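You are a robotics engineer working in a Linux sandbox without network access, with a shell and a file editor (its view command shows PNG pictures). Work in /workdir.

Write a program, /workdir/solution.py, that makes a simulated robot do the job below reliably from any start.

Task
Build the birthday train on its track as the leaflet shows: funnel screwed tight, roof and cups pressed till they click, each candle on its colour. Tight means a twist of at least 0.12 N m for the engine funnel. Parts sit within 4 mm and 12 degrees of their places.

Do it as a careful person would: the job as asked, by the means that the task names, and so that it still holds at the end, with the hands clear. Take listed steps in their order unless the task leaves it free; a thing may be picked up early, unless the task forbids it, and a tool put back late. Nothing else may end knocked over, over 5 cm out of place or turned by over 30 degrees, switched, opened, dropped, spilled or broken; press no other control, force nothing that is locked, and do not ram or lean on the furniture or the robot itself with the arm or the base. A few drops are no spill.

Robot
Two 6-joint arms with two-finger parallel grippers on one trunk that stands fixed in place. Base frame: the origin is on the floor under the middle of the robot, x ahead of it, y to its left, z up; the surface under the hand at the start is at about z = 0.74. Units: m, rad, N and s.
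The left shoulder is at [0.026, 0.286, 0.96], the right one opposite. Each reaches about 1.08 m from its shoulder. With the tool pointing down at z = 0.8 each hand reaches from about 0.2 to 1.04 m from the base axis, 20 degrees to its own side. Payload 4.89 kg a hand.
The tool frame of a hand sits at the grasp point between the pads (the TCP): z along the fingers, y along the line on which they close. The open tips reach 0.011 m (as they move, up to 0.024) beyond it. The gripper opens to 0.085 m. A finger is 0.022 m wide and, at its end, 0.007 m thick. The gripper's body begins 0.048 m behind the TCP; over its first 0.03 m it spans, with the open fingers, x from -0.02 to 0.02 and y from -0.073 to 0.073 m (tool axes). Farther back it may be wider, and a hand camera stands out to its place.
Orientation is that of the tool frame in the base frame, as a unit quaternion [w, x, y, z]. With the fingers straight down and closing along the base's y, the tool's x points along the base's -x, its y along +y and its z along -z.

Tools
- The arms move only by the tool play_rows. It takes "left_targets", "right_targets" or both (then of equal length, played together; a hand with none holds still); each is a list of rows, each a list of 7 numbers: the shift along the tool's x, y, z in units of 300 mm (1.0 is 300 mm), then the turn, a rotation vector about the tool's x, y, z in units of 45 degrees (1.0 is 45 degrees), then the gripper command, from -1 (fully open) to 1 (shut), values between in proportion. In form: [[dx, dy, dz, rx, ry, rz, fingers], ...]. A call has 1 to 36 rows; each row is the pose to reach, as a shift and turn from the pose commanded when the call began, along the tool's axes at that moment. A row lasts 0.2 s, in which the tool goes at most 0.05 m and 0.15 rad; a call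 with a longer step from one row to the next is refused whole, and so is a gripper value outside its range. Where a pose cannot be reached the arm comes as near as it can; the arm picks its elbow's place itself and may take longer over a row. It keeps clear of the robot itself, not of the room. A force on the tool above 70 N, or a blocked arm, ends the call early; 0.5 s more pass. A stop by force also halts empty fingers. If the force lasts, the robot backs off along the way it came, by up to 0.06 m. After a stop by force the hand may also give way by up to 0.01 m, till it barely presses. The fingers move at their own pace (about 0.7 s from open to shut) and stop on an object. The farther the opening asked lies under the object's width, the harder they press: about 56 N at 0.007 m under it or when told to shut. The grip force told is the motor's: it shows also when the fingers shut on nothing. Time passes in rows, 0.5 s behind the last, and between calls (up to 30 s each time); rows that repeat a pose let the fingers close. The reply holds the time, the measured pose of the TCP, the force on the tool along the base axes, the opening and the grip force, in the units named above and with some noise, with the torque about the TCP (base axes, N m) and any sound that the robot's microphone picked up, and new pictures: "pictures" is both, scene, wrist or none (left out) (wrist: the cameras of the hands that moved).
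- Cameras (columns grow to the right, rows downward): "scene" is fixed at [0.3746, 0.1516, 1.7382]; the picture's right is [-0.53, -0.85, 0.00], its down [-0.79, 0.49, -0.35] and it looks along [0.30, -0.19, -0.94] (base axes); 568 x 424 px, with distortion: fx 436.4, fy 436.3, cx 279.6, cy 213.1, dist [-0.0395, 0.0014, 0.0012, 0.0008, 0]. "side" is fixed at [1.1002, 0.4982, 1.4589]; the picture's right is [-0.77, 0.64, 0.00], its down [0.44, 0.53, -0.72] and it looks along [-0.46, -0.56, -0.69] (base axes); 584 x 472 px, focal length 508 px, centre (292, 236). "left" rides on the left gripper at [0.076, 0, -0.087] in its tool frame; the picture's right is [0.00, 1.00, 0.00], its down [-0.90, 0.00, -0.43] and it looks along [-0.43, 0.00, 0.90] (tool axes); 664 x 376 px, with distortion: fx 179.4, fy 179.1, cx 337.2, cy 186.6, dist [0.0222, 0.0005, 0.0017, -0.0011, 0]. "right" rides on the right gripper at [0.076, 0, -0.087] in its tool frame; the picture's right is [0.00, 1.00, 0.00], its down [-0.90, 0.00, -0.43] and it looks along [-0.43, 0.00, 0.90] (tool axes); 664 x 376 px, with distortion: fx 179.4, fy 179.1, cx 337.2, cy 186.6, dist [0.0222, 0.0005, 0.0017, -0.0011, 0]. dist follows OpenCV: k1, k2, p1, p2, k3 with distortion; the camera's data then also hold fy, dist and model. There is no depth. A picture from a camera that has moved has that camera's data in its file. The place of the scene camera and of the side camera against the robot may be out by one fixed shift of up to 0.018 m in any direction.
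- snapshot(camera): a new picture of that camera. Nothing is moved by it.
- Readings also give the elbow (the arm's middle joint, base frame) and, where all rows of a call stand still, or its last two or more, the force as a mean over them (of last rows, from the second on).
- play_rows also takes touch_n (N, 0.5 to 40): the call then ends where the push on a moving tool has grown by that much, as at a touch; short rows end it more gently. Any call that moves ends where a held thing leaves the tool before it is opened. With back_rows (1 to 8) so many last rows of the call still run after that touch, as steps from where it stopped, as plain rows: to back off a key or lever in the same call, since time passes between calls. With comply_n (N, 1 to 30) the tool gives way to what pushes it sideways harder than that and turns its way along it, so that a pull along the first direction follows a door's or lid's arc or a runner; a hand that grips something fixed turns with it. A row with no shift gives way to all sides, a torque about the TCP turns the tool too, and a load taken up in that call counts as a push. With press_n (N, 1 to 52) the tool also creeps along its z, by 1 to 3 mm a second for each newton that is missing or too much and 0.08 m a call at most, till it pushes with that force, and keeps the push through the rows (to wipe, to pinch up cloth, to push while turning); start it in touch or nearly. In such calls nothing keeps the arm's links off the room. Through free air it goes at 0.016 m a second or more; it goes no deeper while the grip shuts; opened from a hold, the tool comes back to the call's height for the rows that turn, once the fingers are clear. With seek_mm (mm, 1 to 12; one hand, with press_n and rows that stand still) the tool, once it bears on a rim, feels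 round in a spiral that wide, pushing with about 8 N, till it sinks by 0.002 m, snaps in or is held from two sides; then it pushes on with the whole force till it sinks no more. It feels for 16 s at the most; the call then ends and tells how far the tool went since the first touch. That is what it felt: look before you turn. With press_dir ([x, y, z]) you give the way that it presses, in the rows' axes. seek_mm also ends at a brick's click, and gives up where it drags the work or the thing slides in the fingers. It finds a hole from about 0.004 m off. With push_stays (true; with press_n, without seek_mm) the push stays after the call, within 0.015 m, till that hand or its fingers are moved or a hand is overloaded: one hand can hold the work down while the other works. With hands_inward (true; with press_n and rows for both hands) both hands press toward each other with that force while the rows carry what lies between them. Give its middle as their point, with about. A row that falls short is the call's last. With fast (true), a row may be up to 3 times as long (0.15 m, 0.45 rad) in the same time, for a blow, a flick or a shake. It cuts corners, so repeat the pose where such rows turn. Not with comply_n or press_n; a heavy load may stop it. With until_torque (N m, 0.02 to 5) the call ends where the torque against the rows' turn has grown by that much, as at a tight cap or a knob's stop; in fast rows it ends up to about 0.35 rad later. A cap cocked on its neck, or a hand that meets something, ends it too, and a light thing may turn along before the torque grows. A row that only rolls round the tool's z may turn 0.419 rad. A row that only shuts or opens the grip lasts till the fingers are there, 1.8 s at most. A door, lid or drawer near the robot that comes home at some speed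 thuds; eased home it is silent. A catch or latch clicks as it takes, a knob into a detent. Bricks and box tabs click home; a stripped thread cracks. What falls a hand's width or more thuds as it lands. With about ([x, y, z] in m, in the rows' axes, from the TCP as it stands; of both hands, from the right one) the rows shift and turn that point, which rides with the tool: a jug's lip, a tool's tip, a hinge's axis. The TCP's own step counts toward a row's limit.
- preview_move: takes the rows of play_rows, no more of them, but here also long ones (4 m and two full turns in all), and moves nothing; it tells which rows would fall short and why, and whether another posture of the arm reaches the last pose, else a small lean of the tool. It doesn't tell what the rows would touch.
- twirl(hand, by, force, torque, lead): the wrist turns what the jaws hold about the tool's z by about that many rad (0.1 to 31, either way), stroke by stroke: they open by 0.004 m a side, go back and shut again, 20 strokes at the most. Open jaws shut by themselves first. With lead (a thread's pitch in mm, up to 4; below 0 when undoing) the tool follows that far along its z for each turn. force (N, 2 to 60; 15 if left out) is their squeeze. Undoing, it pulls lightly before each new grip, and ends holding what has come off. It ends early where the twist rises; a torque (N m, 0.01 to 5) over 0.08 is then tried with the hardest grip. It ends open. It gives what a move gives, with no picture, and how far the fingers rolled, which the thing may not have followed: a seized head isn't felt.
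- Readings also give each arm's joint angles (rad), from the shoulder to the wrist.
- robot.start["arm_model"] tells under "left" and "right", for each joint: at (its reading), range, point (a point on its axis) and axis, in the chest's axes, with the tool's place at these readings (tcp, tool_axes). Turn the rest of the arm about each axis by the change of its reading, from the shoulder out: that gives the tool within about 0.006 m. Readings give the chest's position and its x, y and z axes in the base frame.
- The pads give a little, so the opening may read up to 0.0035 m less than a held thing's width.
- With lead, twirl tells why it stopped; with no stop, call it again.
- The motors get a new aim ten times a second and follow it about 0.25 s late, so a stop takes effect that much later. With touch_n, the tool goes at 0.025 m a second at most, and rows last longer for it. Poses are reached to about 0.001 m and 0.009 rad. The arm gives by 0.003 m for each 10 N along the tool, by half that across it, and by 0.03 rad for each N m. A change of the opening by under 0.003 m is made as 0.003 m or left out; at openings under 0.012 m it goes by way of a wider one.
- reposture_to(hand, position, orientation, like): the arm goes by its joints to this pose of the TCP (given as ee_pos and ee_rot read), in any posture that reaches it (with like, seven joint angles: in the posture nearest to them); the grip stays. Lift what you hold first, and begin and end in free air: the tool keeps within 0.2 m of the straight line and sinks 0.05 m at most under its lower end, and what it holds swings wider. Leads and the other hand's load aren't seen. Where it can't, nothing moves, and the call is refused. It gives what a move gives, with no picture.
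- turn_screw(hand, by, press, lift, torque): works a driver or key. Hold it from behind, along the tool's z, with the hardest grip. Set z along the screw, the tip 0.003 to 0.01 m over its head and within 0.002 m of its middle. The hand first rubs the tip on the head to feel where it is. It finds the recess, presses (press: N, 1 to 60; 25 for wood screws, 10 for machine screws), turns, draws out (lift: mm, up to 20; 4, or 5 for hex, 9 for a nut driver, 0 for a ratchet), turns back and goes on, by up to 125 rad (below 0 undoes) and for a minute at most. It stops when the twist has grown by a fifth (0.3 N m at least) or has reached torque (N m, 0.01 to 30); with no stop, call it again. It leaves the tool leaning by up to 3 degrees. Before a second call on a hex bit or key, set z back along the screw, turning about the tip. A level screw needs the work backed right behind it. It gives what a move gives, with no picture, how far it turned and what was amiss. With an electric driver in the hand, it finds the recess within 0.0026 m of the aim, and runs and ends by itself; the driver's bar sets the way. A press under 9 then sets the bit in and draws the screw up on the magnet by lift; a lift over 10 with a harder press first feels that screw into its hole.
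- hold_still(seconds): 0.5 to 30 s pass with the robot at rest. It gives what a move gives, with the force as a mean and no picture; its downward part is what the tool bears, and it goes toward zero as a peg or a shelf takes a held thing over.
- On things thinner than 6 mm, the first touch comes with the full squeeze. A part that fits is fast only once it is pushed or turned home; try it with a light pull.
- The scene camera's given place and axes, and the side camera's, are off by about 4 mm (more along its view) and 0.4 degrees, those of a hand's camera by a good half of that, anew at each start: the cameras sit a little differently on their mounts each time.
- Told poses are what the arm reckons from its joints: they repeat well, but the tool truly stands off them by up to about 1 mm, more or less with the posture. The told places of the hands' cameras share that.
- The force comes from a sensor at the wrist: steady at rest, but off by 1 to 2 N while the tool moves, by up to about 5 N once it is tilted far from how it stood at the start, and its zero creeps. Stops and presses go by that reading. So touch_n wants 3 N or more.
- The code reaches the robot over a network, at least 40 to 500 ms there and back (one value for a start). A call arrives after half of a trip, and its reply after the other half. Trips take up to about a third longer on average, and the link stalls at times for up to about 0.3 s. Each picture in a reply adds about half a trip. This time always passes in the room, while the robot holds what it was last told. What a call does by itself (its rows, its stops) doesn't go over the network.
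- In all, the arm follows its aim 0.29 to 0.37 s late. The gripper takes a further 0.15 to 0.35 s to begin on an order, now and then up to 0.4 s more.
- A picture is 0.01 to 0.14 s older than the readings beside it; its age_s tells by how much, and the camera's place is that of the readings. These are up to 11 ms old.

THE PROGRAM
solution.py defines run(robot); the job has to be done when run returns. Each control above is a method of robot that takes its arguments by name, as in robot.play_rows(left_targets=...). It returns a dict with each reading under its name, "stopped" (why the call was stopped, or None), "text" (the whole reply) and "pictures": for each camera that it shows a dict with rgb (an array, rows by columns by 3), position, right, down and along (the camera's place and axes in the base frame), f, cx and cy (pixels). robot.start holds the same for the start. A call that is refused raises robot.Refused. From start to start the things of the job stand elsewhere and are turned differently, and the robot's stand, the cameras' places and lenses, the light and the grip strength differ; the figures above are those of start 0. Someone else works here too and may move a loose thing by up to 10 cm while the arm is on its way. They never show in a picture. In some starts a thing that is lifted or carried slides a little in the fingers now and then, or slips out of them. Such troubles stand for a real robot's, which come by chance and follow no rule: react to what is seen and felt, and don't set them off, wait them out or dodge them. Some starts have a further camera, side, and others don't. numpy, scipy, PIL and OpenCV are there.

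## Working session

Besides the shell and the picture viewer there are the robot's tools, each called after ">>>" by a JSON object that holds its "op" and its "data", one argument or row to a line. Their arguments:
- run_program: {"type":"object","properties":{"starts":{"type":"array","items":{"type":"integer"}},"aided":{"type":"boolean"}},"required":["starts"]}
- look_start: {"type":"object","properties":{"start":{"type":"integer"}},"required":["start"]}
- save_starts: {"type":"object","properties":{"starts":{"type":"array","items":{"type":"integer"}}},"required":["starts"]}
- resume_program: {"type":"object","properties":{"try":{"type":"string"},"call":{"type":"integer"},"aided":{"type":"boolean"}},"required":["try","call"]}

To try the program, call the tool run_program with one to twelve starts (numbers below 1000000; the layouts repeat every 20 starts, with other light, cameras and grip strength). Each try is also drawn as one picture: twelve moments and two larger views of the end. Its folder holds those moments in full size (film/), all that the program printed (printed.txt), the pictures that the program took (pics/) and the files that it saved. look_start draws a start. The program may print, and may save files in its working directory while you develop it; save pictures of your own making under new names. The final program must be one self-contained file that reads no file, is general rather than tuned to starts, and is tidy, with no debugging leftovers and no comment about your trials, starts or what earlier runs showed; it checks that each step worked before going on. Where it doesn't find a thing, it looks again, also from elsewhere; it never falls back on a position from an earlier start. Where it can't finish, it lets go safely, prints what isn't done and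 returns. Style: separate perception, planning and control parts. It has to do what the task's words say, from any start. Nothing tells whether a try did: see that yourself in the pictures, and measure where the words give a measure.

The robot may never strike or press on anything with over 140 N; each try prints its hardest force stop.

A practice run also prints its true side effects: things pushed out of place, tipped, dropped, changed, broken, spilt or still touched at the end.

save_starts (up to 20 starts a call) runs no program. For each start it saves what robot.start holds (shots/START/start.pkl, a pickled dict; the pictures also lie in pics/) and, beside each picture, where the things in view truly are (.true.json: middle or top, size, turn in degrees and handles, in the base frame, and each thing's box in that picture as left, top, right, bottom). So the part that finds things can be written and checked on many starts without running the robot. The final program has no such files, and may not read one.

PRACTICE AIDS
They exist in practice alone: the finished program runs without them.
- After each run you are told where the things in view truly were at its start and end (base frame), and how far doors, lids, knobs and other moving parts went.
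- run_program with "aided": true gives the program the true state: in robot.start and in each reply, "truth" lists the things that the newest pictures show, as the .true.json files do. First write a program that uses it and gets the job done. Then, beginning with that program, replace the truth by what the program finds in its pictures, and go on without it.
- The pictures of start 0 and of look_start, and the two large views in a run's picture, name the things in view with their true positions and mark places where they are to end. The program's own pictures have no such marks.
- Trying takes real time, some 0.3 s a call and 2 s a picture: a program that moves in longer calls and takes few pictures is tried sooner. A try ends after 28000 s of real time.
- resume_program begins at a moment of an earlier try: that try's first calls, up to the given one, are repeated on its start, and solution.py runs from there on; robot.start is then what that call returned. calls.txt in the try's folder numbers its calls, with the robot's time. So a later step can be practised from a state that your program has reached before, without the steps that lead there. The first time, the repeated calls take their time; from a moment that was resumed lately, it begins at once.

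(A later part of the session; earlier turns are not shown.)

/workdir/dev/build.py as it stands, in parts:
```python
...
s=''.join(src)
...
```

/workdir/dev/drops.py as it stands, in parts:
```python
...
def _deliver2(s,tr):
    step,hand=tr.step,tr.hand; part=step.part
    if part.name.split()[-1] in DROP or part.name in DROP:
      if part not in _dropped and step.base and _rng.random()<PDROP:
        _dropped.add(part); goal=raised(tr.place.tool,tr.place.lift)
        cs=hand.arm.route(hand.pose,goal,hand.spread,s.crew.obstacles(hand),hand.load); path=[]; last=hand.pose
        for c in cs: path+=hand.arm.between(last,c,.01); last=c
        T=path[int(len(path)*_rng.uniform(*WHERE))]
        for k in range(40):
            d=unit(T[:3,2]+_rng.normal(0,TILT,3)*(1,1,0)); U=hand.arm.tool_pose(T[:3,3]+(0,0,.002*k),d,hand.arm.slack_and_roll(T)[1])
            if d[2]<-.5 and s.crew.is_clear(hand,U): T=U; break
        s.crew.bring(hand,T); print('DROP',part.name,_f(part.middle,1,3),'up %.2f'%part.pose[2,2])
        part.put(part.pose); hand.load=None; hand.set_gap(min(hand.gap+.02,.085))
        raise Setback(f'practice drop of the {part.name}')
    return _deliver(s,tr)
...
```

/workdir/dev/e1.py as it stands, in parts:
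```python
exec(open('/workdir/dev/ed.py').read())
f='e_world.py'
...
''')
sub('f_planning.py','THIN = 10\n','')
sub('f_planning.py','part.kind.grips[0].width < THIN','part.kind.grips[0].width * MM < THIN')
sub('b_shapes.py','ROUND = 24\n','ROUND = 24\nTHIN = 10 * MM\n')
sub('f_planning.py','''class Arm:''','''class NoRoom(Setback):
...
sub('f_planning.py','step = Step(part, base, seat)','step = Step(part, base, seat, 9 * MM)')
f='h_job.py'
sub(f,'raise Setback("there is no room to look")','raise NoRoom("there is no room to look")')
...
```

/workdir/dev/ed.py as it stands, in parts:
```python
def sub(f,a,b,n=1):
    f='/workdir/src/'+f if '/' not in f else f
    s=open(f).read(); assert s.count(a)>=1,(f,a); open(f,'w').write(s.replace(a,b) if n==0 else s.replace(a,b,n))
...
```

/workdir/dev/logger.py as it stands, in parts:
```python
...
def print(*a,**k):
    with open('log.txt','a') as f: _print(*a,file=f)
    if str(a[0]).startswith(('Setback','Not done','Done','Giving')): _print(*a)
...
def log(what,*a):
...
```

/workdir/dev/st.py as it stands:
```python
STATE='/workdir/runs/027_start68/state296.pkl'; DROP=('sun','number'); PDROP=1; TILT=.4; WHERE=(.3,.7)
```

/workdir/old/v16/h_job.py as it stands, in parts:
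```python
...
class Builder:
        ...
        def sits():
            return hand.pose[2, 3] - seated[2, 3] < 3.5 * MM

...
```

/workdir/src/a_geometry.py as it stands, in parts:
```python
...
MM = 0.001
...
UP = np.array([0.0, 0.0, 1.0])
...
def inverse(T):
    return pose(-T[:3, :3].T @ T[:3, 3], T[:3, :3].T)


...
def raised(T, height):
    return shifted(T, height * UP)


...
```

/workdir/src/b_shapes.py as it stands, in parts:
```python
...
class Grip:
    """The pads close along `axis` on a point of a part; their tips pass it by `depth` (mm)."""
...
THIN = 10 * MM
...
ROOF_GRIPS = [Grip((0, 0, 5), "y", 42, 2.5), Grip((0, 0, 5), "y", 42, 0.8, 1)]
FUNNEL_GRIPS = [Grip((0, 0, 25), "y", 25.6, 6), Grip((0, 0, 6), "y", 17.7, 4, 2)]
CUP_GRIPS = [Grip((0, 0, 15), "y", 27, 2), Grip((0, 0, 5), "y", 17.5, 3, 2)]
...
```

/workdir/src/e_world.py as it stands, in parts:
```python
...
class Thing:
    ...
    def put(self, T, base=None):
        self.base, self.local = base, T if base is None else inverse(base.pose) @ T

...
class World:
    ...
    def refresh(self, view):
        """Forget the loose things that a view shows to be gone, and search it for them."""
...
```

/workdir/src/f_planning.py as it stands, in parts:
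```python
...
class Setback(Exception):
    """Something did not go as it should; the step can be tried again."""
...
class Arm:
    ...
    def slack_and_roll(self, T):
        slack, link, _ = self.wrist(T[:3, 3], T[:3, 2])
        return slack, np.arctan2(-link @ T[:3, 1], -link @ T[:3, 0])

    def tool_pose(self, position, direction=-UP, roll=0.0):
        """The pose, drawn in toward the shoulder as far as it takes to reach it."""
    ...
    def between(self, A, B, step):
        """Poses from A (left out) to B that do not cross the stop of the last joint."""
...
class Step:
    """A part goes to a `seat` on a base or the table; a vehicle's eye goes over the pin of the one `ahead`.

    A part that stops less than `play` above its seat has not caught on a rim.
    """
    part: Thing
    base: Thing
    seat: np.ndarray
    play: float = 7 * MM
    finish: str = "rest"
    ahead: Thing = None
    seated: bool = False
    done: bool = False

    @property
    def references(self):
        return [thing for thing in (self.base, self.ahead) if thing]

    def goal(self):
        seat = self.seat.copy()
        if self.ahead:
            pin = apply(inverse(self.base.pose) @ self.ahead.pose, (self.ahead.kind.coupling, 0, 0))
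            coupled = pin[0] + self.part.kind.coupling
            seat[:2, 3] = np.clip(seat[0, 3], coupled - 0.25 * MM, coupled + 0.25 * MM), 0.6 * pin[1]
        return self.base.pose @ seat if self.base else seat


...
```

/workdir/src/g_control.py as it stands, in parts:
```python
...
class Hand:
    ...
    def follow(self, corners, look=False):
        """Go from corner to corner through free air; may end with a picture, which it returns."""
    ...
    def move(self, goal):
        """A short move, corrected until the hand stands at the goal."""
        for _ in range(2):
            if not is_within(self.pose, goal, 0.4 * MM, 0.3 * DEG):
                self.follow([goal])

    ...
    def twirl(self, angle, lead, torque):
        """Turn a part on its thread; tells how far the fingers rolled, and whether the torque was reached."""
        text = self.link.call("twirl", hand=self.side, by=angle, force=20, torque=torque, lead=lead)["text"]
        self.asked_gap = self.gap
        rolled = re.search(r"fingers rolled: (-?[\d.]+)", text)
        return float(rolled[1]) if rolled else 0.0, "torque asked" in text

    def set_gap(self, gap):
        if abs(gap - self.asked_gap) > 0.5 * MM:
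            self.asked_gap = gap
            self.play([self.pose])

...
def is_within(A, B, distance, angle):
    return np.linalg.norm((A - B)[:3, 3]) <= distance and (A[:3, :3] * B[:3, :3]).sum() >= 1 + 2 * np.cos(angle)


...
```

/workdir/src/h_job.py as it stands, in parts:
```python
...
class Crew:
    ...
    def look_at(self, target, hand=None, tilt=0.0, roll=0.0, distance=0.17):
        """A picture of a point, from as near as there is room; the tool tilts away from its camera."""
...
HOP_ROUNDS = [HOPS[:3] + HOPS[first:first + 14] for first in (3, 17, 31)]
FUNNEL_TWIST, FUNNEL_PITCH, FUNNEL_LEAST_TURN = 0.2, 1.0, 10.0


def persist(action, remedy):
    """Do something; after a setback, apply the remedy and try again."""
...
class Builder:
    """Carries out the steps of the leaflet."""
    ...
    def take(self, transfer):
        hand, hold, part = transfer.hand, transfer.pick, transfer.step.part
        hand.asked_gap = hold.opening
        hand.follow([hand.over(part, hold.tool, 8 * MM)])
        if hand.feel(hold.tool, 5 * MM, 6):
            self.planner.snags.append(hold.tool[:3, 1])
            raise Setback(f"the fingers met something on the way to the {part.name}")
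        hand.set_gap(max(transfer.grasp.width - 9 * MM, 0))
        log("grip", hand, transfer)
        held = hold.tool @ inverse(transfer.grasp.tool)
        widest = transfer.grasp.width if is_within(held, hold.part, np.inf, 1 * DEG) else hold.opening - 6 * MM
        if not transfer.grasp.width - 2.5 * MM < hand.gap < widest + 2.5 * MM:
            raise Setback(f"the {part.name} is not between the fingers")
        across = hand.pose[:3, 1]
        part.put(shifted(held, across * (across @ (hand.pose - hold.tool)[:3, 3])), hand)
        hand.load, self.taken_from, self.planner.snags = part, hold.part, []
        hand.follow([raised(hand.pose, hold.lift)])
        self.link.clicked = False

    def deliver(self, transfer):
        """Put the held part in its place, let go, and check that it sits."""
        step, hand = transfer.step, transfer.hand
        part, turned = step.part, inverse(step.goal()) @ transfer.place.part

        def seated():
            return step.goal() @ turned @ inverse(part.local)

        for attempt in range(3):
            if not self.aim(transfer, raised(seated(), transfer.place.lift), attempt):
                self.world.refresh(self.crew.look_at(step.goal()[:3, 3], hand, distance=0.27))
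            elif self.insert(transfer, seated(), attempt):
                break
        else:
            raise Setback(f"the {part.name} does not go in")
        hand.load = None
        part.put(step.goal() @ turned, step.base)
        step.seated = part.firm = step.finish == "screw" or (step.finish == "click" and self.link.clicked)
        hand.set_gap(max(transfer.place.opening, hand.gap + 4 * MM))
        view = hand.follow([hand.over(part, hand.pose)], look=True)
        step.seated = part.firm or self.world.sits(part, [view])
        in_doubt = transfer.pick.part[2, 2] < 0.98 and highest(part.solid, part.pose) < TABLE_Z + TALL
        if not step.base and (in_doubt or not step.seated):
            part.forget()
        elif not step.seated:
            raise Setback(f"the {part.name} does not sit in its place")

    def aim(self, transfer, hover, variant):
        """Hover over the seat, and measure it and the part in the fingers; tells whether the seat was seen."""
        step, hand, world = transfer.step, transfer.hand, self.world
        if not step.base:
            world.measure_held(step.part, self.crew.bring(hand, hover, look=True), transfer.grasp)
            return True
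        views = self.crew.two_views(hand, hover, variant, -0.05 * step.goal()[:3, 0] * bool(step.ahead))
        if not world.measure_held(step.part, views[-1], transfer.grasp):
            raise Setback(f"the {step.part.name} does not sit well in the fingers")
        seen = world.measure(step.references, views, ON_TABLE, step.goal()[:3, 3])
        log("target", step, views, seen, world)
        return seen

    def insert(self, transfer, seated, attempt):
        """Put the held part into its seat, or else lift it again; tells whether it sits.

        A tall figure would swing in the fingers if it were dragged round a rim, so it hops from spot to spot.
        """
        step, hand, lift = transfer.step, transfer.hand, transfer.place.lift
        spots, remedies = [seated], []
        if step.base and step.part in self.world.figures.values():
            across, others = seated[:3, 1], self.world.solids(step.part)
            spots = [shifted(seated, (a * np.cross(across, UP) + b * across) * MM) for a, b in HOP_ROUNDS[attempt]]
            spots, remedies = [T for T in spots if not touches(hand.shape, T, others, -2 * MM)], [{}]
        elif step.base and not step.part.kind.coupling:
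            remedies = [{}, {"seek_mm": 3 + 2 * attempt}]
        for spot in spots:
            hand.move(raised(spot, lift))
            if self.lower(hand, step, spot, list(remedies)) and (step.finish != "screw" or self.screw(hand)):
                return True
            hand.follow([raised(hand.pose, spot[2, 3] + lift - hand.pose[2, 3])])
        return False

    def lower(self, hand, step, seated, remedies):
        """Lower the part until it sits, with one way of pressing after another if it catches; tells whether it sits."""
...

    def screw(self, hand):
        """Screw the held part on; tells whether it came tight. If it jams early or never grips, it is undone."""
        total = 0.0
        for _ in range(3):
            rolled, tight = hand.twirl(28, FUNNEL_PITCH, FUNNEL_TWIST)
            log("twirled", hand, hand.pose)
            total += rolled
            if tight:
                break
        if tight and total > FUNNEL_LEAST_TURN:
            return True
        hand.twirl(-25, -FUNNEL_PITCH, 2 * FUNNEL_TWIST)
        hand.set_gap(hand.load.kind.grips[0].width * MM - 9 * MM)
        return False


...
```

View /workdir/runs/031_start85/film.png

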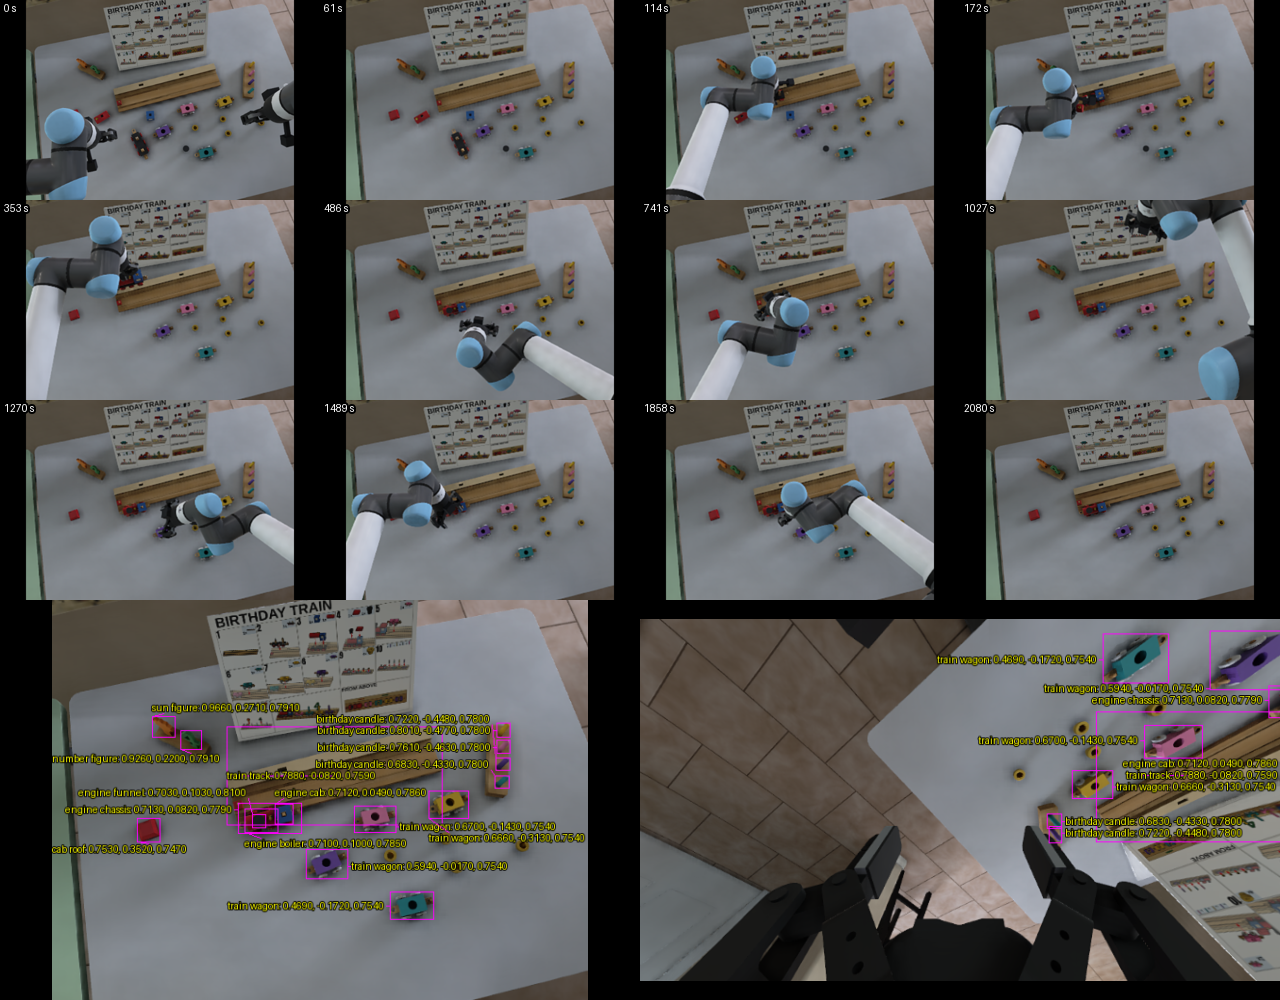

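```bash
cd /workdir; sed -n 70,90p runs/031_start85/calls.txt | cut -c1-400; grep -h twirled runs/02[67]*/log.txt runs/031*/log.txt | sed 's/.*M \[/M [/' | cut -c1-200
```

```text
70 206.7 s play_rows
71 210.6 s play_rows
72 212.6 s play_rows
73 215.7 s play_rows
74 217.1 s play_rows
75 220.4 s play_rows
76 289.2 s twirl
77 316.7 s twirl
78 319.2 s twirl
79 321.7 s twirl
80 323.4 s play_rows
81 325.0 s play_rows
82 326.4 s play_rows
83 329.0 s play_rows
84 332.0 s play_rows
85 335.2 s play_rows
86 337.9 s play_rows
87 339.9 s play_rows
88 341.7 s play_rows
89 343.6 s play_rows
90 345.0 s play_rows
M [0.02, 0.03, 0.01] gap 38.1 fingers rolled: 18.326 | strokes: 7
M [-0.02, 0.04, -0.01] gap 38.1 fingers rolled: 0.663 | strokes: 2 | stopped: the twist at the wrist rose to the torque asked for
M [0.09, -0.07, -0.03] gap 38.4 fingers rolled: 18.326 | strokes: 7
M [0.09, -0.1, -0.03] gap 38.4 fingers rolled: 0.489 | strokes: 2 | stopped: the twist at the wrist rose to the torque asked for
M [0.06, -0.03, 0.01] gap 38.0 fingers rolled: 18.326 | strokes: 7
M [0.08, 0.0, 0.02] gap 38.0 fingers rolled: 0.506 | strokes: 2 | stopped: the twist at the wrist rose to the torque asked for
M [-0.03, 0.11, 0.03] gap 38.0 fingers rolled: 18.5 | strokes: 7
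M [0.18, 0.07, 0.02] gap 38.0 fingers rolled: 0.506 | strokes: 2 | stopped: the twist at the wrist rose to the torque asked for
M [-0.01, -0.02, 0.01] gap 38.1 fingers rolled: 18.326 | strokes: 7
M [-0.04, 0.0, 0.01] gap 38.1 fingers rolled: 0.489 | strokes: 2 | stopped: the twist at the wrist rose to the torque asked for
M [-0.11, -0.04, 0.0] gap 38.5 fingers rolled: 18.326 | strokes: 7
M [-0.01, -0.07, 0.0] gap 38.5 fingers rolled: 0.681 | strokes: 2 | stopped: the twist at the wrist rose to the torque asked for
M [-0.03, -0.04, -0.01] gap 38.1 fingers rolled: 18.5 | strokes: 7
M [-0.02, -0.04, 0.0] gap 38.1 fingers rolled: 0.332 | strokes: 2 | stopped: the twist at the wrist rose to the torque asked for
M [0.05, 0.03, -0.01] gap 37.9 fingers rolled: 18.326 | strokes: 7
M [-0.03, 0.0, 0.02] gap 37.9 fingers rolled: 0.663 | strokes: 2 | stopped: the twist at the wrist rose to the torque asked for
M [-0.01, 0.12, -0.01] gap 38.3 fingers rolled: 18.326 | strokes: 7
M [-0.02, 0.08, 0.0] gap 38.0 fingers rolled: 0.506 | strokes: 2 | stopped: the twist at the wrist rose to the torque asked for
M [0.11, -0.01, -0.02] gap 38.1 fingers rolled: 18.326 | strokes: 7
M [0.02, -0.01, 0.02] gap 38.1 fingers rolled: 0.681 | strokes: 2 | stopped: the twist at the wrist rose to the torque asked for
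M [0.05, -0.08, 0.03] gap 38.4 fingers rolled: 18.326 | strokes: 7
M [0.03, -0.07, 0.02] gap 38.4 fingers rolled: 0.506 | strokes: 2 | stopped: the twist at the wrist rose to the torque asked for
M [-0.09, 0.0, 0.01] gap 38.4 fingers rolled: 18.326 | strokes: 7
M [-0.05, -0.01, 0.0] gap 38.4 fingers rolled: 0.489 | strokes: 2 | stopped: the twist at the wrist rose to the torque asked for
M [0.09, -0.02, 0.0] gap 38.5 fingers rolled: 18.5 | strokes: 7
M [0.06, 0.09, -0.01] gap 38.5 fingers rolled: 0.332 | strokes: 2 | stopped: the twist at the wrist rose to the torque asked for
M [0.1, -0.01, 0.01] gap 38.4 fingers rolled: 18.326 | strokes: 7
M [0.13, 0.0, 0.01] gap 38.4 fingers rolled: 0.506 | strokes: 2 | stopped: the twist at the wrist rose to the torque asked for
M [0.05, -0.07, 0.0] gap 38.4 fingers rolled: 18.151 | strokes: 7
M [-0.01, -0.12, 0.02] gap 38.1 fingers rolled: 0.663 | strokes: 2 | stopped: the twist at the wrist rose to the torque asked for
M [0.06, -0.04, 0.0] gap 38.2 fingers rolled: 18.326 | strokes: 7
M [-0.02, 0.01, 0.01] gap 38.5 fingers rolled: 0.663 | strokes: 2 | stopped: the twist at the wrist rose to the torque asked for
M [-0.07, -0.02, 0.02] gap 38.5 fingers rolled: 18.326 | strokes: 7
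M [0.0, -0.08, 0.0] gap 38.5 fingers rolled: 0.663 | strokes: 2 | stopped: the twist at the wrist rose to the torque asked for
M [-0.04, 0.0, -0.01] gap 38.4 fingers rolled: 18.326 | strokes: 7
M [-0.05, 0.02, -0.02] gap 38.4 fingers rolled: 0.506 | strokes: 2 | stopped: the twist at the wrist rose to the torque asked for
M [0.01, -0.02, -0.02] gap 38.0 fingers rolled: 18.326 | strokes: 7
M [-0.05, -0.14, -0.03] gap 38.0 fingers rolled: 0.506 | strokes: 2 | stopped: the twist at the wrist rose to the torque asked for
M [0.03, 0.07, -0.01] gap 38.4 fingers rolled: 18.326 | strokes: 7
M [-0.01, 0.15, 0.0] gap 37.9 fingers rolled: 0.681 | strokes: 2 | stopped: the twist at the wrist rose to the torque asked for
M [-0.05, -0.02, -0.01] gap 37.8 fingers rolled: 18.326 | strokes: 7
M [0.0, 0.0, -0.02] gap 37.8 fingers rolled: 0.506 | strokes: 2 | stopped: the twist at the wrist rose to the torque asked for
M [0.01, -0.14, -0.01] gap 38.4 fingers rolled: 18.5 | strokes: 7
M [0.04, -0.01, -0.01] gap 38.4 fingers rolled: 0.314 | strokes: 2 | stopped: the twist at the wrist rose to the torque asked for
M [0.02, -0.1, -0.01] gap 38.4 fingers rolled: 18.326 | strokes: 7
M [0.03, -0.06, 0.0] gap 38.4 fingers rolled: 0.663 | strokes: 2 | stopped: the twist at the wrist rose to the torque asked for
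M [0.13, 0.07, 0.01] gap 38.0 fingers rolled: 18.326 | strokes: 7
M [0.1, 0.1, 0.01] gap 38.4 fingers rolled: 0.646 | strokes: 2 | stopped: the twist at the wrist rose to the torque asked for
M [-0.04, -0.09, -0.01] gap 38.1 fingers rolled: 18.326 | strokes: 7
M [0.12, -0.03, -0.02] gap 38.5 fingers rolled: 0.489 | strokes: 2 | stopped: the twist at the wrist rose to the torque asked for
M [0.08, -0.11, -0.01] gap 38.4 fingers rolled: 18.326 | strokes: 7
M [0.0, -0.04, -0.02] gap 38.4 fingers rolled: 0.506 | strokes: 2 | stopped: the twist at the wrist rose to the torque asked for
M [0.17, 0.11, -0.01] gap 38.0 fingers rolled: 18.326 | strokes: 7
M [0.18, 0.02, -0.01] gap 38.0 fingers rolled: 0.489 | strokes: 2 | stopped: the twist at the wrist rose to the torque asked for
M [-0.01, 0.08, -0.01] gap 38.5 fingers rolled: 18.326 | strokes: 7
M [-0.02, 0.05, -0.02] gap 38.5 fingers rolled: 0.506 | strokes: 2 | stopped: the twist at the wrist rose to the torque asked for
M [0.06, 0.13, 0.01] gap 38.0 fingers rolled: 18.326 | strokes: 7
M [0.03, 0.06, 0.01] gap 38.0 fingers rolled: 0.663 | strokes: 2 | stopped: the twist at the wrist rose to the torque asked for
M [0.05, -0.29, 0.0] gap 37.9 fingers rolled: 18.326 | strokes: 7
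M [0.08, -0.19, 0.0] gap 0.0 fingers rolled: 0.663 | strokes: 1 | stopped: the grip shut on nothing
M [0.07, -0.2, 0.0] gap 0.0 fingers rolled: 0.0 | strokes: 0 | stopped: the jaws are shut, and hold nothing
M [-0.03, 0.03, 0.01] gap 38.2 fingers rolled: 18.326 | strokes: 7
M [0.03, 0.02, 0.02] gap 38.2 fingers rolled: 0.663 | strokes: 2 | stopped: the twist at the wrist rose to the torque asked for
M [0.0, 0.04, 0.0] gap 38.4 fingers rolled: 18.326 | strokes: 7
M [-0.04, -0.02, 0.01] gap 38.4 fingers rolled: 0.524 | strokes: 2 | stopped: the twist at the wrist rose to the torque asked for
M [0.01, -0.02, 0.01] gap 38.1 fingers rolled: 18.151 | strokes: 7
M [0.01, 0.03, 0.01] gap 38.1 fingers rolled: 0.663 | strokes: 2 | stopped: the twist at the wrist rose to the torque asked for
M [0.01, 0.12, 0.01] gap 38.0 fingers rolled: 18.326 | strokes: 7
M [0.0, 0.15, 0.01] gap 38.4 fingers rolled: 0.663 | strokes: 2 | stopped: the twist at the wrist rose to the torque asked for
M [0.03, 0.03, 0.02] gap 38.4 fingers rolled: 18.5 | strokes: 7
M [0.06, -0.03, 0.0] gap 38.4 fingers rolled: 0.506 | strokes: 2 | stopped: the twist at the wrist rose to the torque asked for
M [0.04, 0.02, 0.01] gap 38.1 fingers rolled: 18.326 | strokes: 7
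M [-0.11, 0.06, 0.01] gap 38.1 fingers rolled: 0.506 | strokes: 2 | stopped: the twist at the wrist rose to the torque asked for
```

```bash
cd /workdir; for d in runs/031_start8*; do grep -B1 twirl $d/calls.txt | awk '{printf "%s ", $2} END {print ""}'; done; cp solution.py /tmp/sol_keep.py; cat > solution.py <<'E'
def run(robot):
    r=robot.start; print(r['text'])
    r=robot.twirl(hand='left',by=28,force=20,torque=0.2,lead=1.0); print(r['text'])
    robot.snapshot(camera='left'); robot.snapshot(camera='scene')
E
```

```text
207.9 275.3 299.3 
252.2 318.6 341.8 
275.4 343.5 367.4 
197.8 262.5 285.5 
198.9 265.3 288.9 
220.4 289.2 316.7 319.2 321.7 
226.6 293.5 317.2 
195.7 261.0 284.2 
193.1 261.8 285.7 
185.8 253.0 276.2 
```

>>> {"op": "resume_program", "data": {
  "try": "031_start85",
  "call": 76
}}

```text
start 85: the program ran to its end; ended at 318 s after 3 calls; force stops 0; side effects: train funnel is still touched; picture: runs/032_start85/film.png
truly, at the start (base frame, m): train track middle [0.788, -0.082, 0.759], turned -87.0 degrees; engine chassis middle [0.565, 0.09, 0.774], turned -166.0 degrees; engine boiler middle [0.714, 0.229, 0.758], turned 110.0 degrees; engine cab middle [0.673, 0.022, 0.76], turned -7.0 degrees; train wagon middle [0.67, -0.143, 0.754], turned -89.0 degrees; birthday candle middle [0.761, -0.463, 0.78], turned -111.0 degrees; train wagon middle [0.469, -0.172, 0.754], turned -89.0 degrees; birthday candle middle [0.683, -0.433, 0.78], turned -111.0 degrees; train wagon middle [0.666, -0.313, 0.754], turned -83.0 degrees; birthday candle middle [0.801, -0.477, 0.78], turned -111.0 degrees; train wagon middle [0.594, -0.017, 0.754], turned -79.0 degrees; birthday candle middle [0.722, -0.448, 0.78],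 turned -111.0 degrees; sun figure middle [0.966, 0.271, 0.791], turned -129.0 degrees; number figure middle [0.926, 0.22, 0.791], turned -129.0 degrees; engine funnel middle [0.503, -0.094, 0.754], turned 99.0 degrees; cab roof middle [0.753, 0.352, 0.747], turned -172.0 degrees
truly, at the end (base frame, m): train track middle [0.788, -0.082, 0.759], turned -87.0 degrees; engine chassis middle [0.765, 0.08, 0.785], turned -87.0 degrees; engine boiler middle [0.763, 0.098, 0.791], turned -86.0 degrees; engine cab middle [0.767, 0.047, 0.793], turned 3.0 degrees; train wagon middle [0.67, -0.143, 0.754], turned -89.0 degrees; birthday candle middle [0.761, -0.463, 0.78], turned -111.0 degrees; train wagon middle [0.469, -0.172, 0.754], turned -89.0 degrees; birthday candle middle [0.683, -0.433, 0.78], turned -111.0 degrees; train wagon middle [0.666, -0.313, 0.754], turned -83.0 degrees; birthday candle middle [0.801, -0.477, 0.78], turned -111.0 degrees; train wagon middle [0.594, -0.017, 0.754], turned -79.0 degrees; birthday candle middle [0.722, -0.448, 0.78], turned -111.0 degrees; sun figure middle [0.966, 0.271, 0.791], turned -129.0 degrees; number figure middle [0.926, 0.22, 0.791], turned -129.0 degrees; engine funnel middle [0.763, 0.101, 0.817], turned 121.0 degrees; cab roof middle [0.753, 0.352, 0.747], turned -172.0 degrees
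t: 289.2
left_ee_pos: [0.7603, 0.1027, 0.853]
left_ee_rot: [0.003, 0.987, 0.162, 0.011]
left_force: [-2.0, -0.4, -0.5]
left_mean force: [-2.2, -0.46, -1.06]
left_wrist_torque: [0.05, -0.29, 0.0]
left_finger_gap: 0.0379
left_grasp_force: 0.1
left_joint angles: [0.251, 0.778, 0.0, 1.241, 2.04, 1.576, -2.564]
left_elbow: [0.3468, 0.3391, 1.2629]
right_ee_pos: [0.4197, -0.5187, 1.0702]
right_ee_rot: [0.002, 0.314, 0.949, -0.001]
right_force: [0.0, -0.4, -0.2]
right_mean force: [-0.01, -0.43, 0.0]
right_wrist_torque: [0.06, -0.02, 0.02]
right_finger_gap: 0.0852
right_grasp_force: 0.0
right_joint angles: [-0.635, -0.339, 0.0, 2.035, 1.7, 1.571, 0.003]
right_elbow: [-0.0502, -0.331, 1.361]
chest position: [-0.0001, -0.0, 0.9599]
chest axes: [[1.0, 0.0, 0.0], [0.0, 1.0, 0.0], [0.0, 0.0, 1.0]]
fingers rolled: 18.326
strokes: 7
t: 316.7
left_ee_pos: [0.759, 0.1033, 0.8559]
left_ee_rot: [0.011, -0.309, 0.951, -0.008]
left_force: [-1.4, -0.5, 0.3]
left_mean force: [-1.22, -0.22, 1.01]
left_wrist_torque: [0.08, -0.19, 0.0]
left_finger_gap: 0.0
left_grasp_force: 43.2
left_joint angles: [0.25, 0.77, 0.0, 1.251, 2.047, 1.567, 0.878]
left_elbow: [0.3451, 0.3399, 1.265]
right_ee_pos: [0.4197, -0.5187, 1.0702]
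right_ee_rot: [0.002, 0.314, 0.949, -0.001]
right_force: [-0.1, -0.4, 0.1]
right_mean force: [0.25, -0.54, 0.19]
right_wrist_torque: [0.05, -0.01, 0.03]
right_finger_gap: 0.0852
right_grasp_force: 0.1
right_joint angles: [-0.635, -0.339, 0.0, 2.035, 1.7, 1.571, 0.003]
right_elbow: [-0.0502, -0.331, 1.361]
chest position: [-0.0001, -0.0, 0.9599]
chest axes: [[1.0, 0.0, 0.0], [0.0, 1.0, 0.0], [0.0, 0.0, 1.0]]
fingers rolled: 0.663
strokes: 1
stopped: the grip shut on nothing
```

```bash
cd /workdir; cat > solution.py <<'E'
def run(robot):
    def show(r): print(r['t'],r['left_ee_pos'],r['left_force'],r['left_finger_gap'],[l for l in r['text'].split('\n') if not l.startswith(('left','right','chest','t:'))])
    show(robot.start)
    for k in range(2):
        show(robot.twirl(hand='left',by=28,force=20,torque=0.2,lead=1.0))
E
grep -n twirl runs/031_start8[03]/calls.txt; grep "grip" runs/031_start80/log.txt | head -5
```

```text
runs/031_start80/calls.txt:74:74 275.3 s twirl
runs/031_start80/calls.txt:75:75 299.3 s twirl
runs/031_start83/calls.txt:74:74 262.5 s twirl
runs/031_start83/calls.txt:75:75 285.5 s twirl
  grip left y tilt 0 gap 46.6 F (-0.1 0.2 0.3) N 52.4 
  grip left y tilt 20 gap 34.0 F (0.3 0.1 -0.3) N 52.3 
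  grip left y tilt 1 gap 32.9 F (0.2 0.1 0.5) N 43.1 
  grip left y tilt 0 gap 25.9 F (-0.1 -0.3 1.1) N 51.4 
  grip left y tilt 0 gap 42.2 F (-0.1 -0.8 1.6) N 51.8 
```

>>> {"op": "resume_program", "data": {
  "try": "031_start85",
  "call": 75
}}

```text
start 85: the program ran to its end; ended at 313 s after 2 calls; force stops 0; side effects: none; picture: runs/033_start85/film.png
truly, at the start (base frame, m): train track middle [0.788, -0.082, 0.759], turned -87.0 degrees; engine chassis middle [0.565, 0.09, 0.774], turned -166.0 degrees; engine boiler middle [0.714, 0.229, 0.758], turned 110.0 degrees; engine cab middle [0.673, 0.022, 0.76], turned -7.0 degrees; train wagon middle [0.67, -0.143, 0.754], turned -89.0 degrees; birthday candle middle [0.761, -0.463, 0.78], turned -111.0 degrees; train wagon middle [0.469, -0.172, 0.754], turned -89.0 degrees; birthday candle middle [0.683, -0.433, 0.78], turned -111.0 degrees; train wagon middle [0.666, -0.313, 0.754], turned -83.0 degrees; birthday candle middle [0.801, -0.477, 0.78], turned -111.0 degrees; train wagon middle [0.594, -0.017, 0.754], turned -79.0 degrees; birthday candle middle [0.722, -0.448, 0.78], turned -111.0 degrees; sun figure middle [0.966, 0.271, 0.791], turned -129.0 degrees; number figure middle [0.926, 0.22, 0.791], turned -129.0 degrees; engine funnel middle [0.503, -0.094, 0.754], turned 99.0 degrees; cab roof middle [0.753, 0.352, 0.747], turned -172.0 degrees
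truly, at the end (base frame, m): train track middle [0.788, -0.082, 0.759], turned -87.0 degrees; engine chassis middle [0.764, 0.081, 0.785], turned -86.0 degrees; engine boiler middle [0.762, 0.1, 0.791], turned -85.0 degrees; engine cab middle [0.766, 0.049, 0.793], turned 4.0 degrees; train wagon middle [0.67, -0.143, 0.754], turned -89.0 degrees; birthday candle middle [0.761, -0.463, 0.78], turned -111.0 degrees; train wagon middle [0.469, -0.172, 0.754], turned -89.0 degrees; birthday candle middle [0.683, -0.433, 0.78], turned -111.0 degrees; train wagon middle [0.666, -0.313, 0.754], turned -83.0 degrees; birthday candle middle [0.801, -0.477, 0.78], turned -111.0 degrees; train wagon middle [0.594, -0.017, 0.754], turned -79.0 degrees; birthday candle middle [0.722, -0.448, 0.78], turned -111.0 degrees; sun figure middle [0.966, 0.271, 0.791], turned -129.0 degrees; number figure middle [0.926, 0.22, 0.791], turned -129.0 degrees; engine funnel middle [0.762, 0.103, 0.817], turned 117.0 degrees; cab roof middle [0.753, 0.352, 0.747], turned -172.0 degrees
220.4 [0.7633, 0.1014, 0.8492] [-0.8, -1.1, 0.5] 0.0256 ["stopped in row 12 (left hand): the force on the tool changed by as much as was asked; the commanded pose now lies on the row's line, as far along as the tool got"]
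289.3 [0.7591, 0.1027, 0.8517] [-1.2, -0.3, -0.5] 0.0379 ['fingers rolled: 18.326', 'strokes: 7']
313.1 [0.7593, 0.1017, 0.8526] [-0.7, 0.5, -0.3] 0.0379 ['fingers rolled: 0.663', 'strokes: 2', 'stopped: the twist at the wrist rose to the torque asked for']
```

>>> {"op": "resume_program", "data": {
  "try": "031_start80",
  "call": 73
}}

```text
start 80: the program ran to its end; ended at 299 s after 2 calls; force stops 0; side effects: none; picture: runs/034_start80/film.png
truly, at the start (base frame, m): train track middle [0.796, -0.083, 0.759], turned -90.0 degrees; engine chassis middle [0.678, 0.132, 0.774], turned -94.0 degrees; engine boiler middle [0.654, 0.27, 0.758], turned 8.0 degrees; engine cab middle [0.954, 0.198, 0.76], turned 92.0 degrees; train wagon middle [0.674, -0.013, 0.754], turned -90.0 degrees; birthday candle middle [0.732, -0.428, 0.78], turned -69.0 degrees; train wagon middle [0.537, 0.047, 0.754], turned 8.0 degrees; birthday candle middle [0.654, -0.458, 0.78], turned -69.0 degrees; train wagon middle [0.614, -0.282, 0.754], turned -38.0 degrees; birthday candle middle [0.772, -0.413, 0.78], turned -69.0 degrees; train wagon middle [0.4, 0.024, 0.754], turned -27.0 degrees; birthday candle middle [0.693, -0.443, 0.78], turned -69.0 degrees; sun figure middle [0.831, 0.306, 0.791], turned -74.0 degrees; number figure middle [0.849, 0.243, 0.791], turned -74.0 degrees; engine funnel middle [0.503, -0.171, 0.754], turned -68.0 degrees; cab roof middle [0.665, 0.345, 0.747], turned 149.0 degrees
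truly, at the end (base frame, m): train track middle [0.796, -0.083, 0.759], turned -90.0 degrees; engine chassis middle [0.78, 0.081, 0.785], turned -89.0 degrees; engine boiler middle [0.78, 0.1, 0.791], turned -89.0 degrees; engine cab middle [0.781, 0.049, 0.793], turned -179.0 degrees; train wagon middle [0.674, -0.013, 0.754], turned -90.0 degrees; birthday candle middle [0.732, -0.428, 0.78], turned -69.0 degrees; train wagon middle [0.537, 0.047, 0.754], turned 8.0 degrees; birthday candle middle [0.654, -0.458, 0.78], turned -69.0 degrees; train wagon middle [0.614, -0.282, 0.754], turned -38.0 degrees; birthday candle middle [0.772, -0.413, 0.78], turned -69.0 degrees; train wagon middle [0.4, 0.024, 0.754], turned -27.0 degrees; birthday candle middle [0.693, -0.443, 0.78], turned -69.0 degrees; sun figure middle [0.831, 0.306, 0.791], turned -74.0 degrees; number figure middle [0.849, 0.243, 0.791], turned -74.0 degrees; engine funnel middle [0.78, 0.103, 0.817], turned -51.0 degrees; cab roof middle [0.665, 0.345, 0.747], turned 149.0 degrees
207.9 [0.7807, 0.1037, 0.8496] [-0.5, -0.3, 1.7] 0.0259 ["stopped in row 12 (left hand): the force on the tool changed by as much as was asked; the commanded pose now lies on the row's line, as far along as the tool got"]
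275.3 [0.7796, 0.1036, 0.8486] [-0.6, 0.2, 0.2] 0.0381 ['fingers rolled: 18.326', 'strokes: 7']
299.3 [0.7796, 0.1034, 0.8492] [-0.2, -0.9, 0.1] 0.0385 ['fingers rolled: 0.489', 'strokes: 2', 'stopped: the twist at the wrist rose to the torque asked for']
```

>>> {"op": "resume_program", "data": {
  "try": "031_start83",
  "call": 73
}}

```text
start 83: the program ran to its end; ended at 287 s after 2 calls; force stops 0; side effects: none; picture: runs/035_start83/film.png
truly, at the start (base frame, m): train track middle [0.772, -0.082, 0.759], turned -91.0 degrees; engine chassis middle [0.664, 0.348, 0.774], turned 133.0 degrees; engine boiler middle [0.634, -0.073, 0.758], turned 5.0 degrees; engine cab middle [0.433, 0.051, 0.76], turned 146.0 degrees; train wagon middle [0.597, 0.09, 0.754], turned 70.0 degrees; birthday candle middle [0.75, -0.393, 0.78], turned -94.0 degrees; train wagon middle [0.531, -0.074, 0.754], turned 70.0 degrees; birthday candle middle [0.667, -0.387, 0.78], turned -94.0 degrees; train wagon middle [0.61, -0.19, 0.754], turned 10.0 degrees; birthday candle middle [0.792, -0.396, 0.78], turned -94.0 degrees; train wagon middle [0.627, 0.216, 0.754], turned 96.0 degrees; birthday candle middle [0.708, -0.39, 0.78], turned -94.0 degrees; sun figure middle [0.903, 0.174, 0.791], turned -60.0 degrees; number figure middle [0.936, 0.118, 0.791], turned -60.0 degrees; engine funnel middle [0.514, 0.112, 0.754], turned 151.0 degrees; cab roof middle [0.759, 0.228, 0.747], turned -131.0 degrees
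truly, at the end (base frame, m): train track middle [0.772, -0.082, 0.759], turned -91.0 degrees; engine chassis middle [0.759, 0.082, 0.785], turned -90.0 degrees; engine boiler middle [0.76, 0.101, 0.791], turned -90.0 degrees; engine cab middle [0.76, 0.05, 0.793], turned -180.0 degrees; train wagon middle [0.597, 0.09, 0.754], turned 70.0 degrees; birthday candle middle [0.75, -0.393, 0.78], turned -94.0 degrees; train wagon middle [0.531, -0.074, 0.754], turned 70.0 degrees; birthday candle middle [0.667, -0.387, 0.78], turned -94.0 degrees; train wagon middle [0.61, -0.19, 0.754], turned 10.0 degrees; birthday candle middle [0.792, -0.396, 0.78], turned -94.0 degrees; train wagon middle [0.627, 0.216, 0.754], turned 96.0 degrees; birthday candle middle [0.708, -0.39, 0.78], turned -94.0 degrees; sun figure middle [0.903, 0.174, 0.791], turned -60.0 degrees; number figure middle [0.936, 0.118, 0.791], turned -60.0 degrees; engine funnel middle [0.759, 0.104, 0.817], turned 136.0 degrees; cab roof middle [0.759, 0.228, 0.747], turned -131.0 degrees
197.8 [0.7604, 0.103, 0.8484] [-0.2, 0.4, 0.1] 0.0256 ["stopped in row 11 (left hand): the force on the tool changed by as much as was asked; the commanded pose now lies on the row's line, as far along as the tool got"]
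263.2 [0.759, 0.1033, 0.8478] [0.4, 0.1, -0.4] 0.0385 ['fingers rolled: 18.326', 'strokes: 7']
286.4 [0.7587, 0.1034, 0.848] [0.7, -0.3, -0.7] 0.0385 ['fingers rolled: 0.506', 'strokes: 2', 'stopped: the twist at the wrist rose to the torque asked for']
```

```bash
cd /workdir; python - <<'E'
exec(open('/workdir/dev/ed.py').read())
H='h_job.py'
sub(H,'''        hand.load, self.taken_from, self.planner.snags = part, hold.part, []
        hand.follow([raised(hand.pose, hold.lift)])
        self.link.clicked = False
''','''        hand.load, self.taken_from, self.planner.snags = part, hold.part, []
''')
between(H,'    def deliver(self','        hand.set_gap(max(transfer.place.opening','''    def deliver(self, transfer):
        """Put the held part in its place, let go, and check that it sits. What is on its thread is not lifted."""
        step, hand = transfer.step, transfer.hand
        part, turned = step.part, inverse(step.goal()) @ transfer.place.part
        if not (step.screwed and is_within(part.pose, step.goal(), 6 * MM, np.pi)):
            self.carry(transfer, turned)
        hand.load = None
        part.put(step.goal() @ turned, step.base)
        if step.finish == "screw":
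            self.screw(hand, step)
        step.seated = part.firm = step.finish == "screw" or (step.finish == "click" and self.link.clicked)
''')
sub(H,'''    def aim(self, transfer''','''    def carry(self, transfer, turned):
        """Lift the held part, take it to its seat and insert it there."""
        step, hand = transfer.step, transfer.hand
        hand.follow([raised(hand.pose, transfer.pick.lift)])
        self.link.clicked, step.screwed = False, 0.0

        def seated():
            return step.goal() @ turned @ inverse(step.part.local)

        for attempt in range(3):
            if not self.aim(transfer, raised(seated(), transfer.place.lift), attempt):
                self.world.refresh(self.crew.look_at(step.goal()[:3, 3], hand, distance=0.27))
            elif self.insert(transfer, seated(), attempt):
                return
        raise Setback(f"the {step.part.name} does not go in")

    def aim(self, transfer''')
sub(H,'''            if self.lower(hand, step, spot, list(remedies)) and (step.finish != "screw" or self.screw(hand)):
''','''            if self.lower(hand, step, spot, list(remedies)):
''')
between(H,'    def screw(self','\n\ndef run(robot)','''    def screw(self, hand, step):
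        """Screw a part tight. The hand drifts as it twirls, so it returns to the axis every few strokes.

        A part that jams early, or whose thread never takes, is undone, to be put on anew.
        """
        start, before, tight = hand.pose, step.screwed, False
        while not tight and step.screwed < MOST_TURN:
            sunk = min(step.screwed - before, THREAD_TURN) / (2 * np.pi) * PITCH
            hand.move(hand.arm.tool_pose(start[:3, 3] - sunk * UP, start[:3, 2], hand.arm.slack_and_roll(hand.pose)[1]))
            rolled, tight = hand.twirl(STROKES_TURN, PITCH, TWIST)
            log("twirled", hand, start)
            step.screwed += rolled
            if hand.gap < THIN or not (rolled or tight):
                raise Setback(f"the fingers lost the {step.part.name}")
        if not tight or step.screwed < THREAD_TURN / 2:
            hand.twirl(-min(step.screwed + 3, THREAD_TURN), -PITCH, 2 * TWIST)
            step.screwed = 0.0
            raise Setback(f"the {step.part.name} does not run on its thread")
''')
sub(H,'''FUNNEL_TWIST, FUNNEL_PITCH, FUNNEL_LEAST_TURN = 0.2, 1.0, 10.0
''','''# The funnel's thread, and the turn that is asked for at a time and in all.
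TWIST, PITCH, THREAD_TURN = 0.2, 1 * MM, 19.0
STROKES_TURN, MOST_TURN = 5.2, 45.0
''')
sub('g_control.py','''by=angle, force=20, torque=torque, lead=lead)''','''by=angle, force=20, torque=torque, lead=lead / MM)''')
sub('f_planning.py','''    seated: bool = False
''','''    screwed: float = 0.0
    seated: bool = False
''')
sub('f_planning.py','''    A part that stops less than `play` above its seat has not caught on a rim.
''','''    A part that stops less than `play` above its seat has not caught on a rim. `screwed` is its turn on a thread.
''')
sub('b_shapes.py','Grip((0, 0, 25), "y", 25.6, 6)','Grip((0, 0, 25), "y", 25.6, 8)')
E
sed -i 's/^        _dropped.add(part); goal=/        hand.follow([raised(hand.pose,tr.pick.lift)]); _dropped.add(part); goal=/' dev/drops.py
ls runs/031_start85/state*; echo "STATE='/workdir/runs/031_start85/state64.pkl'" > dev/st.py; cat > dev/upto.py <<'E'
def _wt2(s):
    for step in s.steps[:UPTO]:
        log("begin", s)
        if not step.done: persist(functools.partial(s.carry_out, step), functools.partial(s.recover, step))
    raise Setback('end of practice')
Builder.work_through=_wt2
E
echo "UPTO=5" >> dev/st.py; python dev/build.py dev/st.py dev/resume.py dev/upto.py
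```

```text
runs/031_start85/state22.pkl
runs/031_start85/state36.pkl
runs/031_start85/state49.pkl
runs/031_start85/state64.pkl
2504 lines
```

>>> {"op": "resume_program", "data": {
  "try": "031_start85",
  "call": 64
}}

```text
start 85: the program ran to its end; ended at 443 s after 64 calls; force stops 0; side effects: none; picture: runs/036_start85/film.png
truly, at the start (base frame, m): train track middle [0.788, -0.082, 0.759], turned -87.0 degrees; engine chassis middle [0.565, 0.09, 0.774], turned -166.0 degrees; engine boiler middle [0.714, 0.229, 0.758], turned 110.0 degrees; engine cab middle [0.673, 0.022, 0.76], turned -7.0 degrees; train wagon middle [0.67, -0.143, 0.754], turned -89.0 degrees; birthday candle middle [0.761, -0.463, 0.78], turned -111.0 degrees; train wagon middle [0.469, -0.172, 0.754], turned -89.0 degrees; birthday candle middle [0.683, -0.433, 0.78], turned -111.0 degrees; train wagon middle [0.666, -0.313, 0.754], turned -83.0 degrees; birthday candle middle [0.801, -0.477, 0.78], turned -111.0 degrees; train wagon middle [0.594, -0.017, 0.754], turned -79.0 degrees; birthday candle middle [0.722, -0.448, 0.78], turned -111.0 degrees; sun figure middle [0.966, 0.271, 0.791], turned -129.0 degrees; number figure middle [0.926, 0.22, 0.791], turned -129.0 degrees; engine funnel middle [0.503, -0.094, 0.754], turned 99.0 degrees; cab roof middle [0.753, 0.352, 0.747], turned -172.0 degrees
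truly, at the end (base frame, m): train track middle [0.788, -0.082, 0.759], turned -87.0 degrees; engine chassis middle [0.764, 0.08, 0.785], turned -86.0 degrees; engine boiler middle [0.762, 0.099, 0.791], turned -86.0 degrees; engine cab middle [0.766, 0.048, 0.793], turned 4.0 degrees; train wagon middle [0.67, -0.143, 0.754], turned -89.0 degrees; birthday candle middle [0.761, -0.463, 0.78], turned -111.0 degrees; train wagon middle [0.469, -0.172, 0.754], turned -89.0 degrees; birthday candle middle [0.683, -0.433, 0.78], turned -111.0 degrees; train wagon middle [0.666, -0.313, 0.754], turned -83.0 degrees; birthday candle middle [0.801, -0.477, 0.78], turned -111.0 degrees; train wagon middle [0.594, -0.017, 0.754], turned -79.0 degrees; birthday candle middle [0.722, -0.448, 0.78], turned -111.0 degrees; sun figure middle [0.966, 0.271, 0.791], turned -129.0 degrees; number figure middle [0.926, 0.22, 0.791], turned -129.0 degrees; engine funnel middle [0.762, 0.102, 0.817], turned 116.0 degrees; cab roof middle [0.766, 0.048, 0.821], turned 94.0 degrees
Setback: the roof slipped out of the fingers
Giving up: end of practice
Not done: pink wagon, teal wagon, yellow wagon, purple wagon, cup 1, cup 2, cup 3, cup 4, pink candle, teal candle, yellow candle, purple candle, number, sun
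```

```bash
cd /workdir; grep -v "final\|spot" runs/036*/log.txt | cut -c1-220; cat runs/036*/calls.txt | tail -32 | awk '{printf "%s:%s ", $2,$4}'
```

```text
  t 192.5 cpu 1 call 64
-- funnel seen True m0.87 *m0.87(0.15 -0.21 -0.02)(-0.02 0.07 -0.46) (0.502 -0.095 0.740)
  grip left y tilt 0 gap 25.6 F (-0.8 -0.8 0.0) N 52.7 
  inhand *m0.72(-0.06 -0.00 -0.08)(0.01 0.01 -0.00) m0.72(0.02 -0.01 -0.19)(0.01 0.02 -0.00) m0.73(0.14 -0.02 -0.27)(0.02 0.75 -0.00) gap 25.6
  target True m0.72(-0.77 0.39 -0.60)(0.24 0.00 0.63)
  felt (0.14 0.24 1.74)(-0.07 0.08 -0.12) F (-0.2 -0.2 0.8) M [0.03, -0.01, 0.01] gap 25.6 stopped in row 12 (left hand): touch
  twirled (-0.20 0.20 -0.20)(0.10 0.52 -117.77) F (-1.5 0.2 0.5) M [-0.02, -0.22, -0.01] gap 37.9 fingers rolled: 5.201 | strokes: 3
  twirled (-1.00 -1.80 -0.10)(0.42 0.46 -55.75) F (-1.1 0.0 0.1) M [0.01, -0.15, 0.0] gap 37.9 fingers rolled: 5.201 | strokes: 3
  twirled (-1.00 -0.60 -1.50)(0.15 0.07 7.12) F (-0.7 0.4 -0.4) M [-0.07, -0.11, 0.0] gap 37.9 fingers rolled: 5.201 | strokes: 4
  twirled (-0.10 -0.50 -1.60)(-0.02 0.18 -14.89) F (-0.8 0.8 -1.0) M [-0.11, -0.12, 0.0] gap 37.9 fingers rolled: 3.124 | strokes: 4 | stopped: the twist at the wrist rose to the torque asked for
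  t 336.5 cpu 3 call 85
-- roof seen True *m0.89(-0.24 -0.74 0.42)(-0.02 -0.11 0.25) m0.88 (0.753 0.351 0.740)
  grip left y tilt 0 gap 42.0 F (-0.7 -0.3 1.9) N 53.3 
   HEARD ['heard: thud'] call 92
Setback: the roof slipped out of the fingers
  SETBACK call 92 t 351.1 [('left', 'roof', '(0.793 0.182 0.857)', 0.0307, 0.033), ('right', None, '(0.419 -0.519 1.070)', 0.0852, 0.085)] heard: thud | stopped in row 7 (left hand): the held thing left the tool; the com
  anyhow roof 5 1.91/0.89 up1.00 1.80/0.88 up1.00 1.80/0.88 up1.00 1.37/0.77 up-1.00 1.07/0.43 up0.92 (0.759 0.238 0.747) cpu 15
-- roof seen True *m0.75(-0.05 0.19 0.06)(0.23 -0.04 0.04) m0.75 (0.759 0.239 0.740)
  grip left y tilt 1 gap 42.0 F (-1.4 -1.0 -0.1) N 53.3 
  inhand *m0.79(0.07 -0.10 0.06)(-0.05 0.13 0.00) gap 42.0
  target True m0.70(-0.56 0.43 -0.58)(0.03 -0.07 0.71)
  felt (0.03 -0.16 1.77)(0.33 0.05 0.33) F (-0.8 0.6 1.0) M [-0.08, -0.1, 0.02] gap 42.0 stopped in row 11 (left hand): touch
  placed roof m0.71  (0.13 0.75 0.93)(1.06 0.24 -0.37) 
  felt (0.42 -0.75 1.21)(-0.01 0.34 0.36) F (-2.1 0.5 0.8) M [-0.02, -0.28, 0.01] gap 0.0 stopped in row 5 (left hand): touch
  pressed (0.32 -0.85 0.91)(-0.12 0.11 0.47) F (-1.7 0.3 12.1) M [0.02, -0.22, 0.01] gap 0.0 
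  pressed (0.32 -0.75 -0.49)(-0.11 -0.00 0.36) F (-3.3 0.0 20.7) M [0.12, -0.11, 0.0] gap 0.0 heard: snap
Giving up: end of practice
Not done: pink wagon, teal wagon, yellow wagon, purple wagon, cup 1, cup 2, cup 3, cup 4, pink candle, teal candle, yellow candle, purple candle, number, sun
362.5:play_rows 365.3:play_rows 367.9:play_rows 372.8:play_rows 376.0:play_rows 378.6:play_rows 381.4:play_rows 384.0:play_rows 396.0:play_rows 397.8:play_rows 399.7:play_rows 401.5:play_rows 404.0:play_rows 405.4:play_rows 408.4:play_rows 411.3:play_rows 413.9:play_rows 415.4:play_rows 418.7:play_rows 420.1:play_rows 421.7:play_rows 424.2:play_rows 426.5:play_rows 427.9:play_rows 429.3:play_rows 431.4:play_rows 433.4:play_rows 435.5:play_rows 436.9:play_rows 438.5:play_rows 439.9:play_rows 442.7:play_rows 
```

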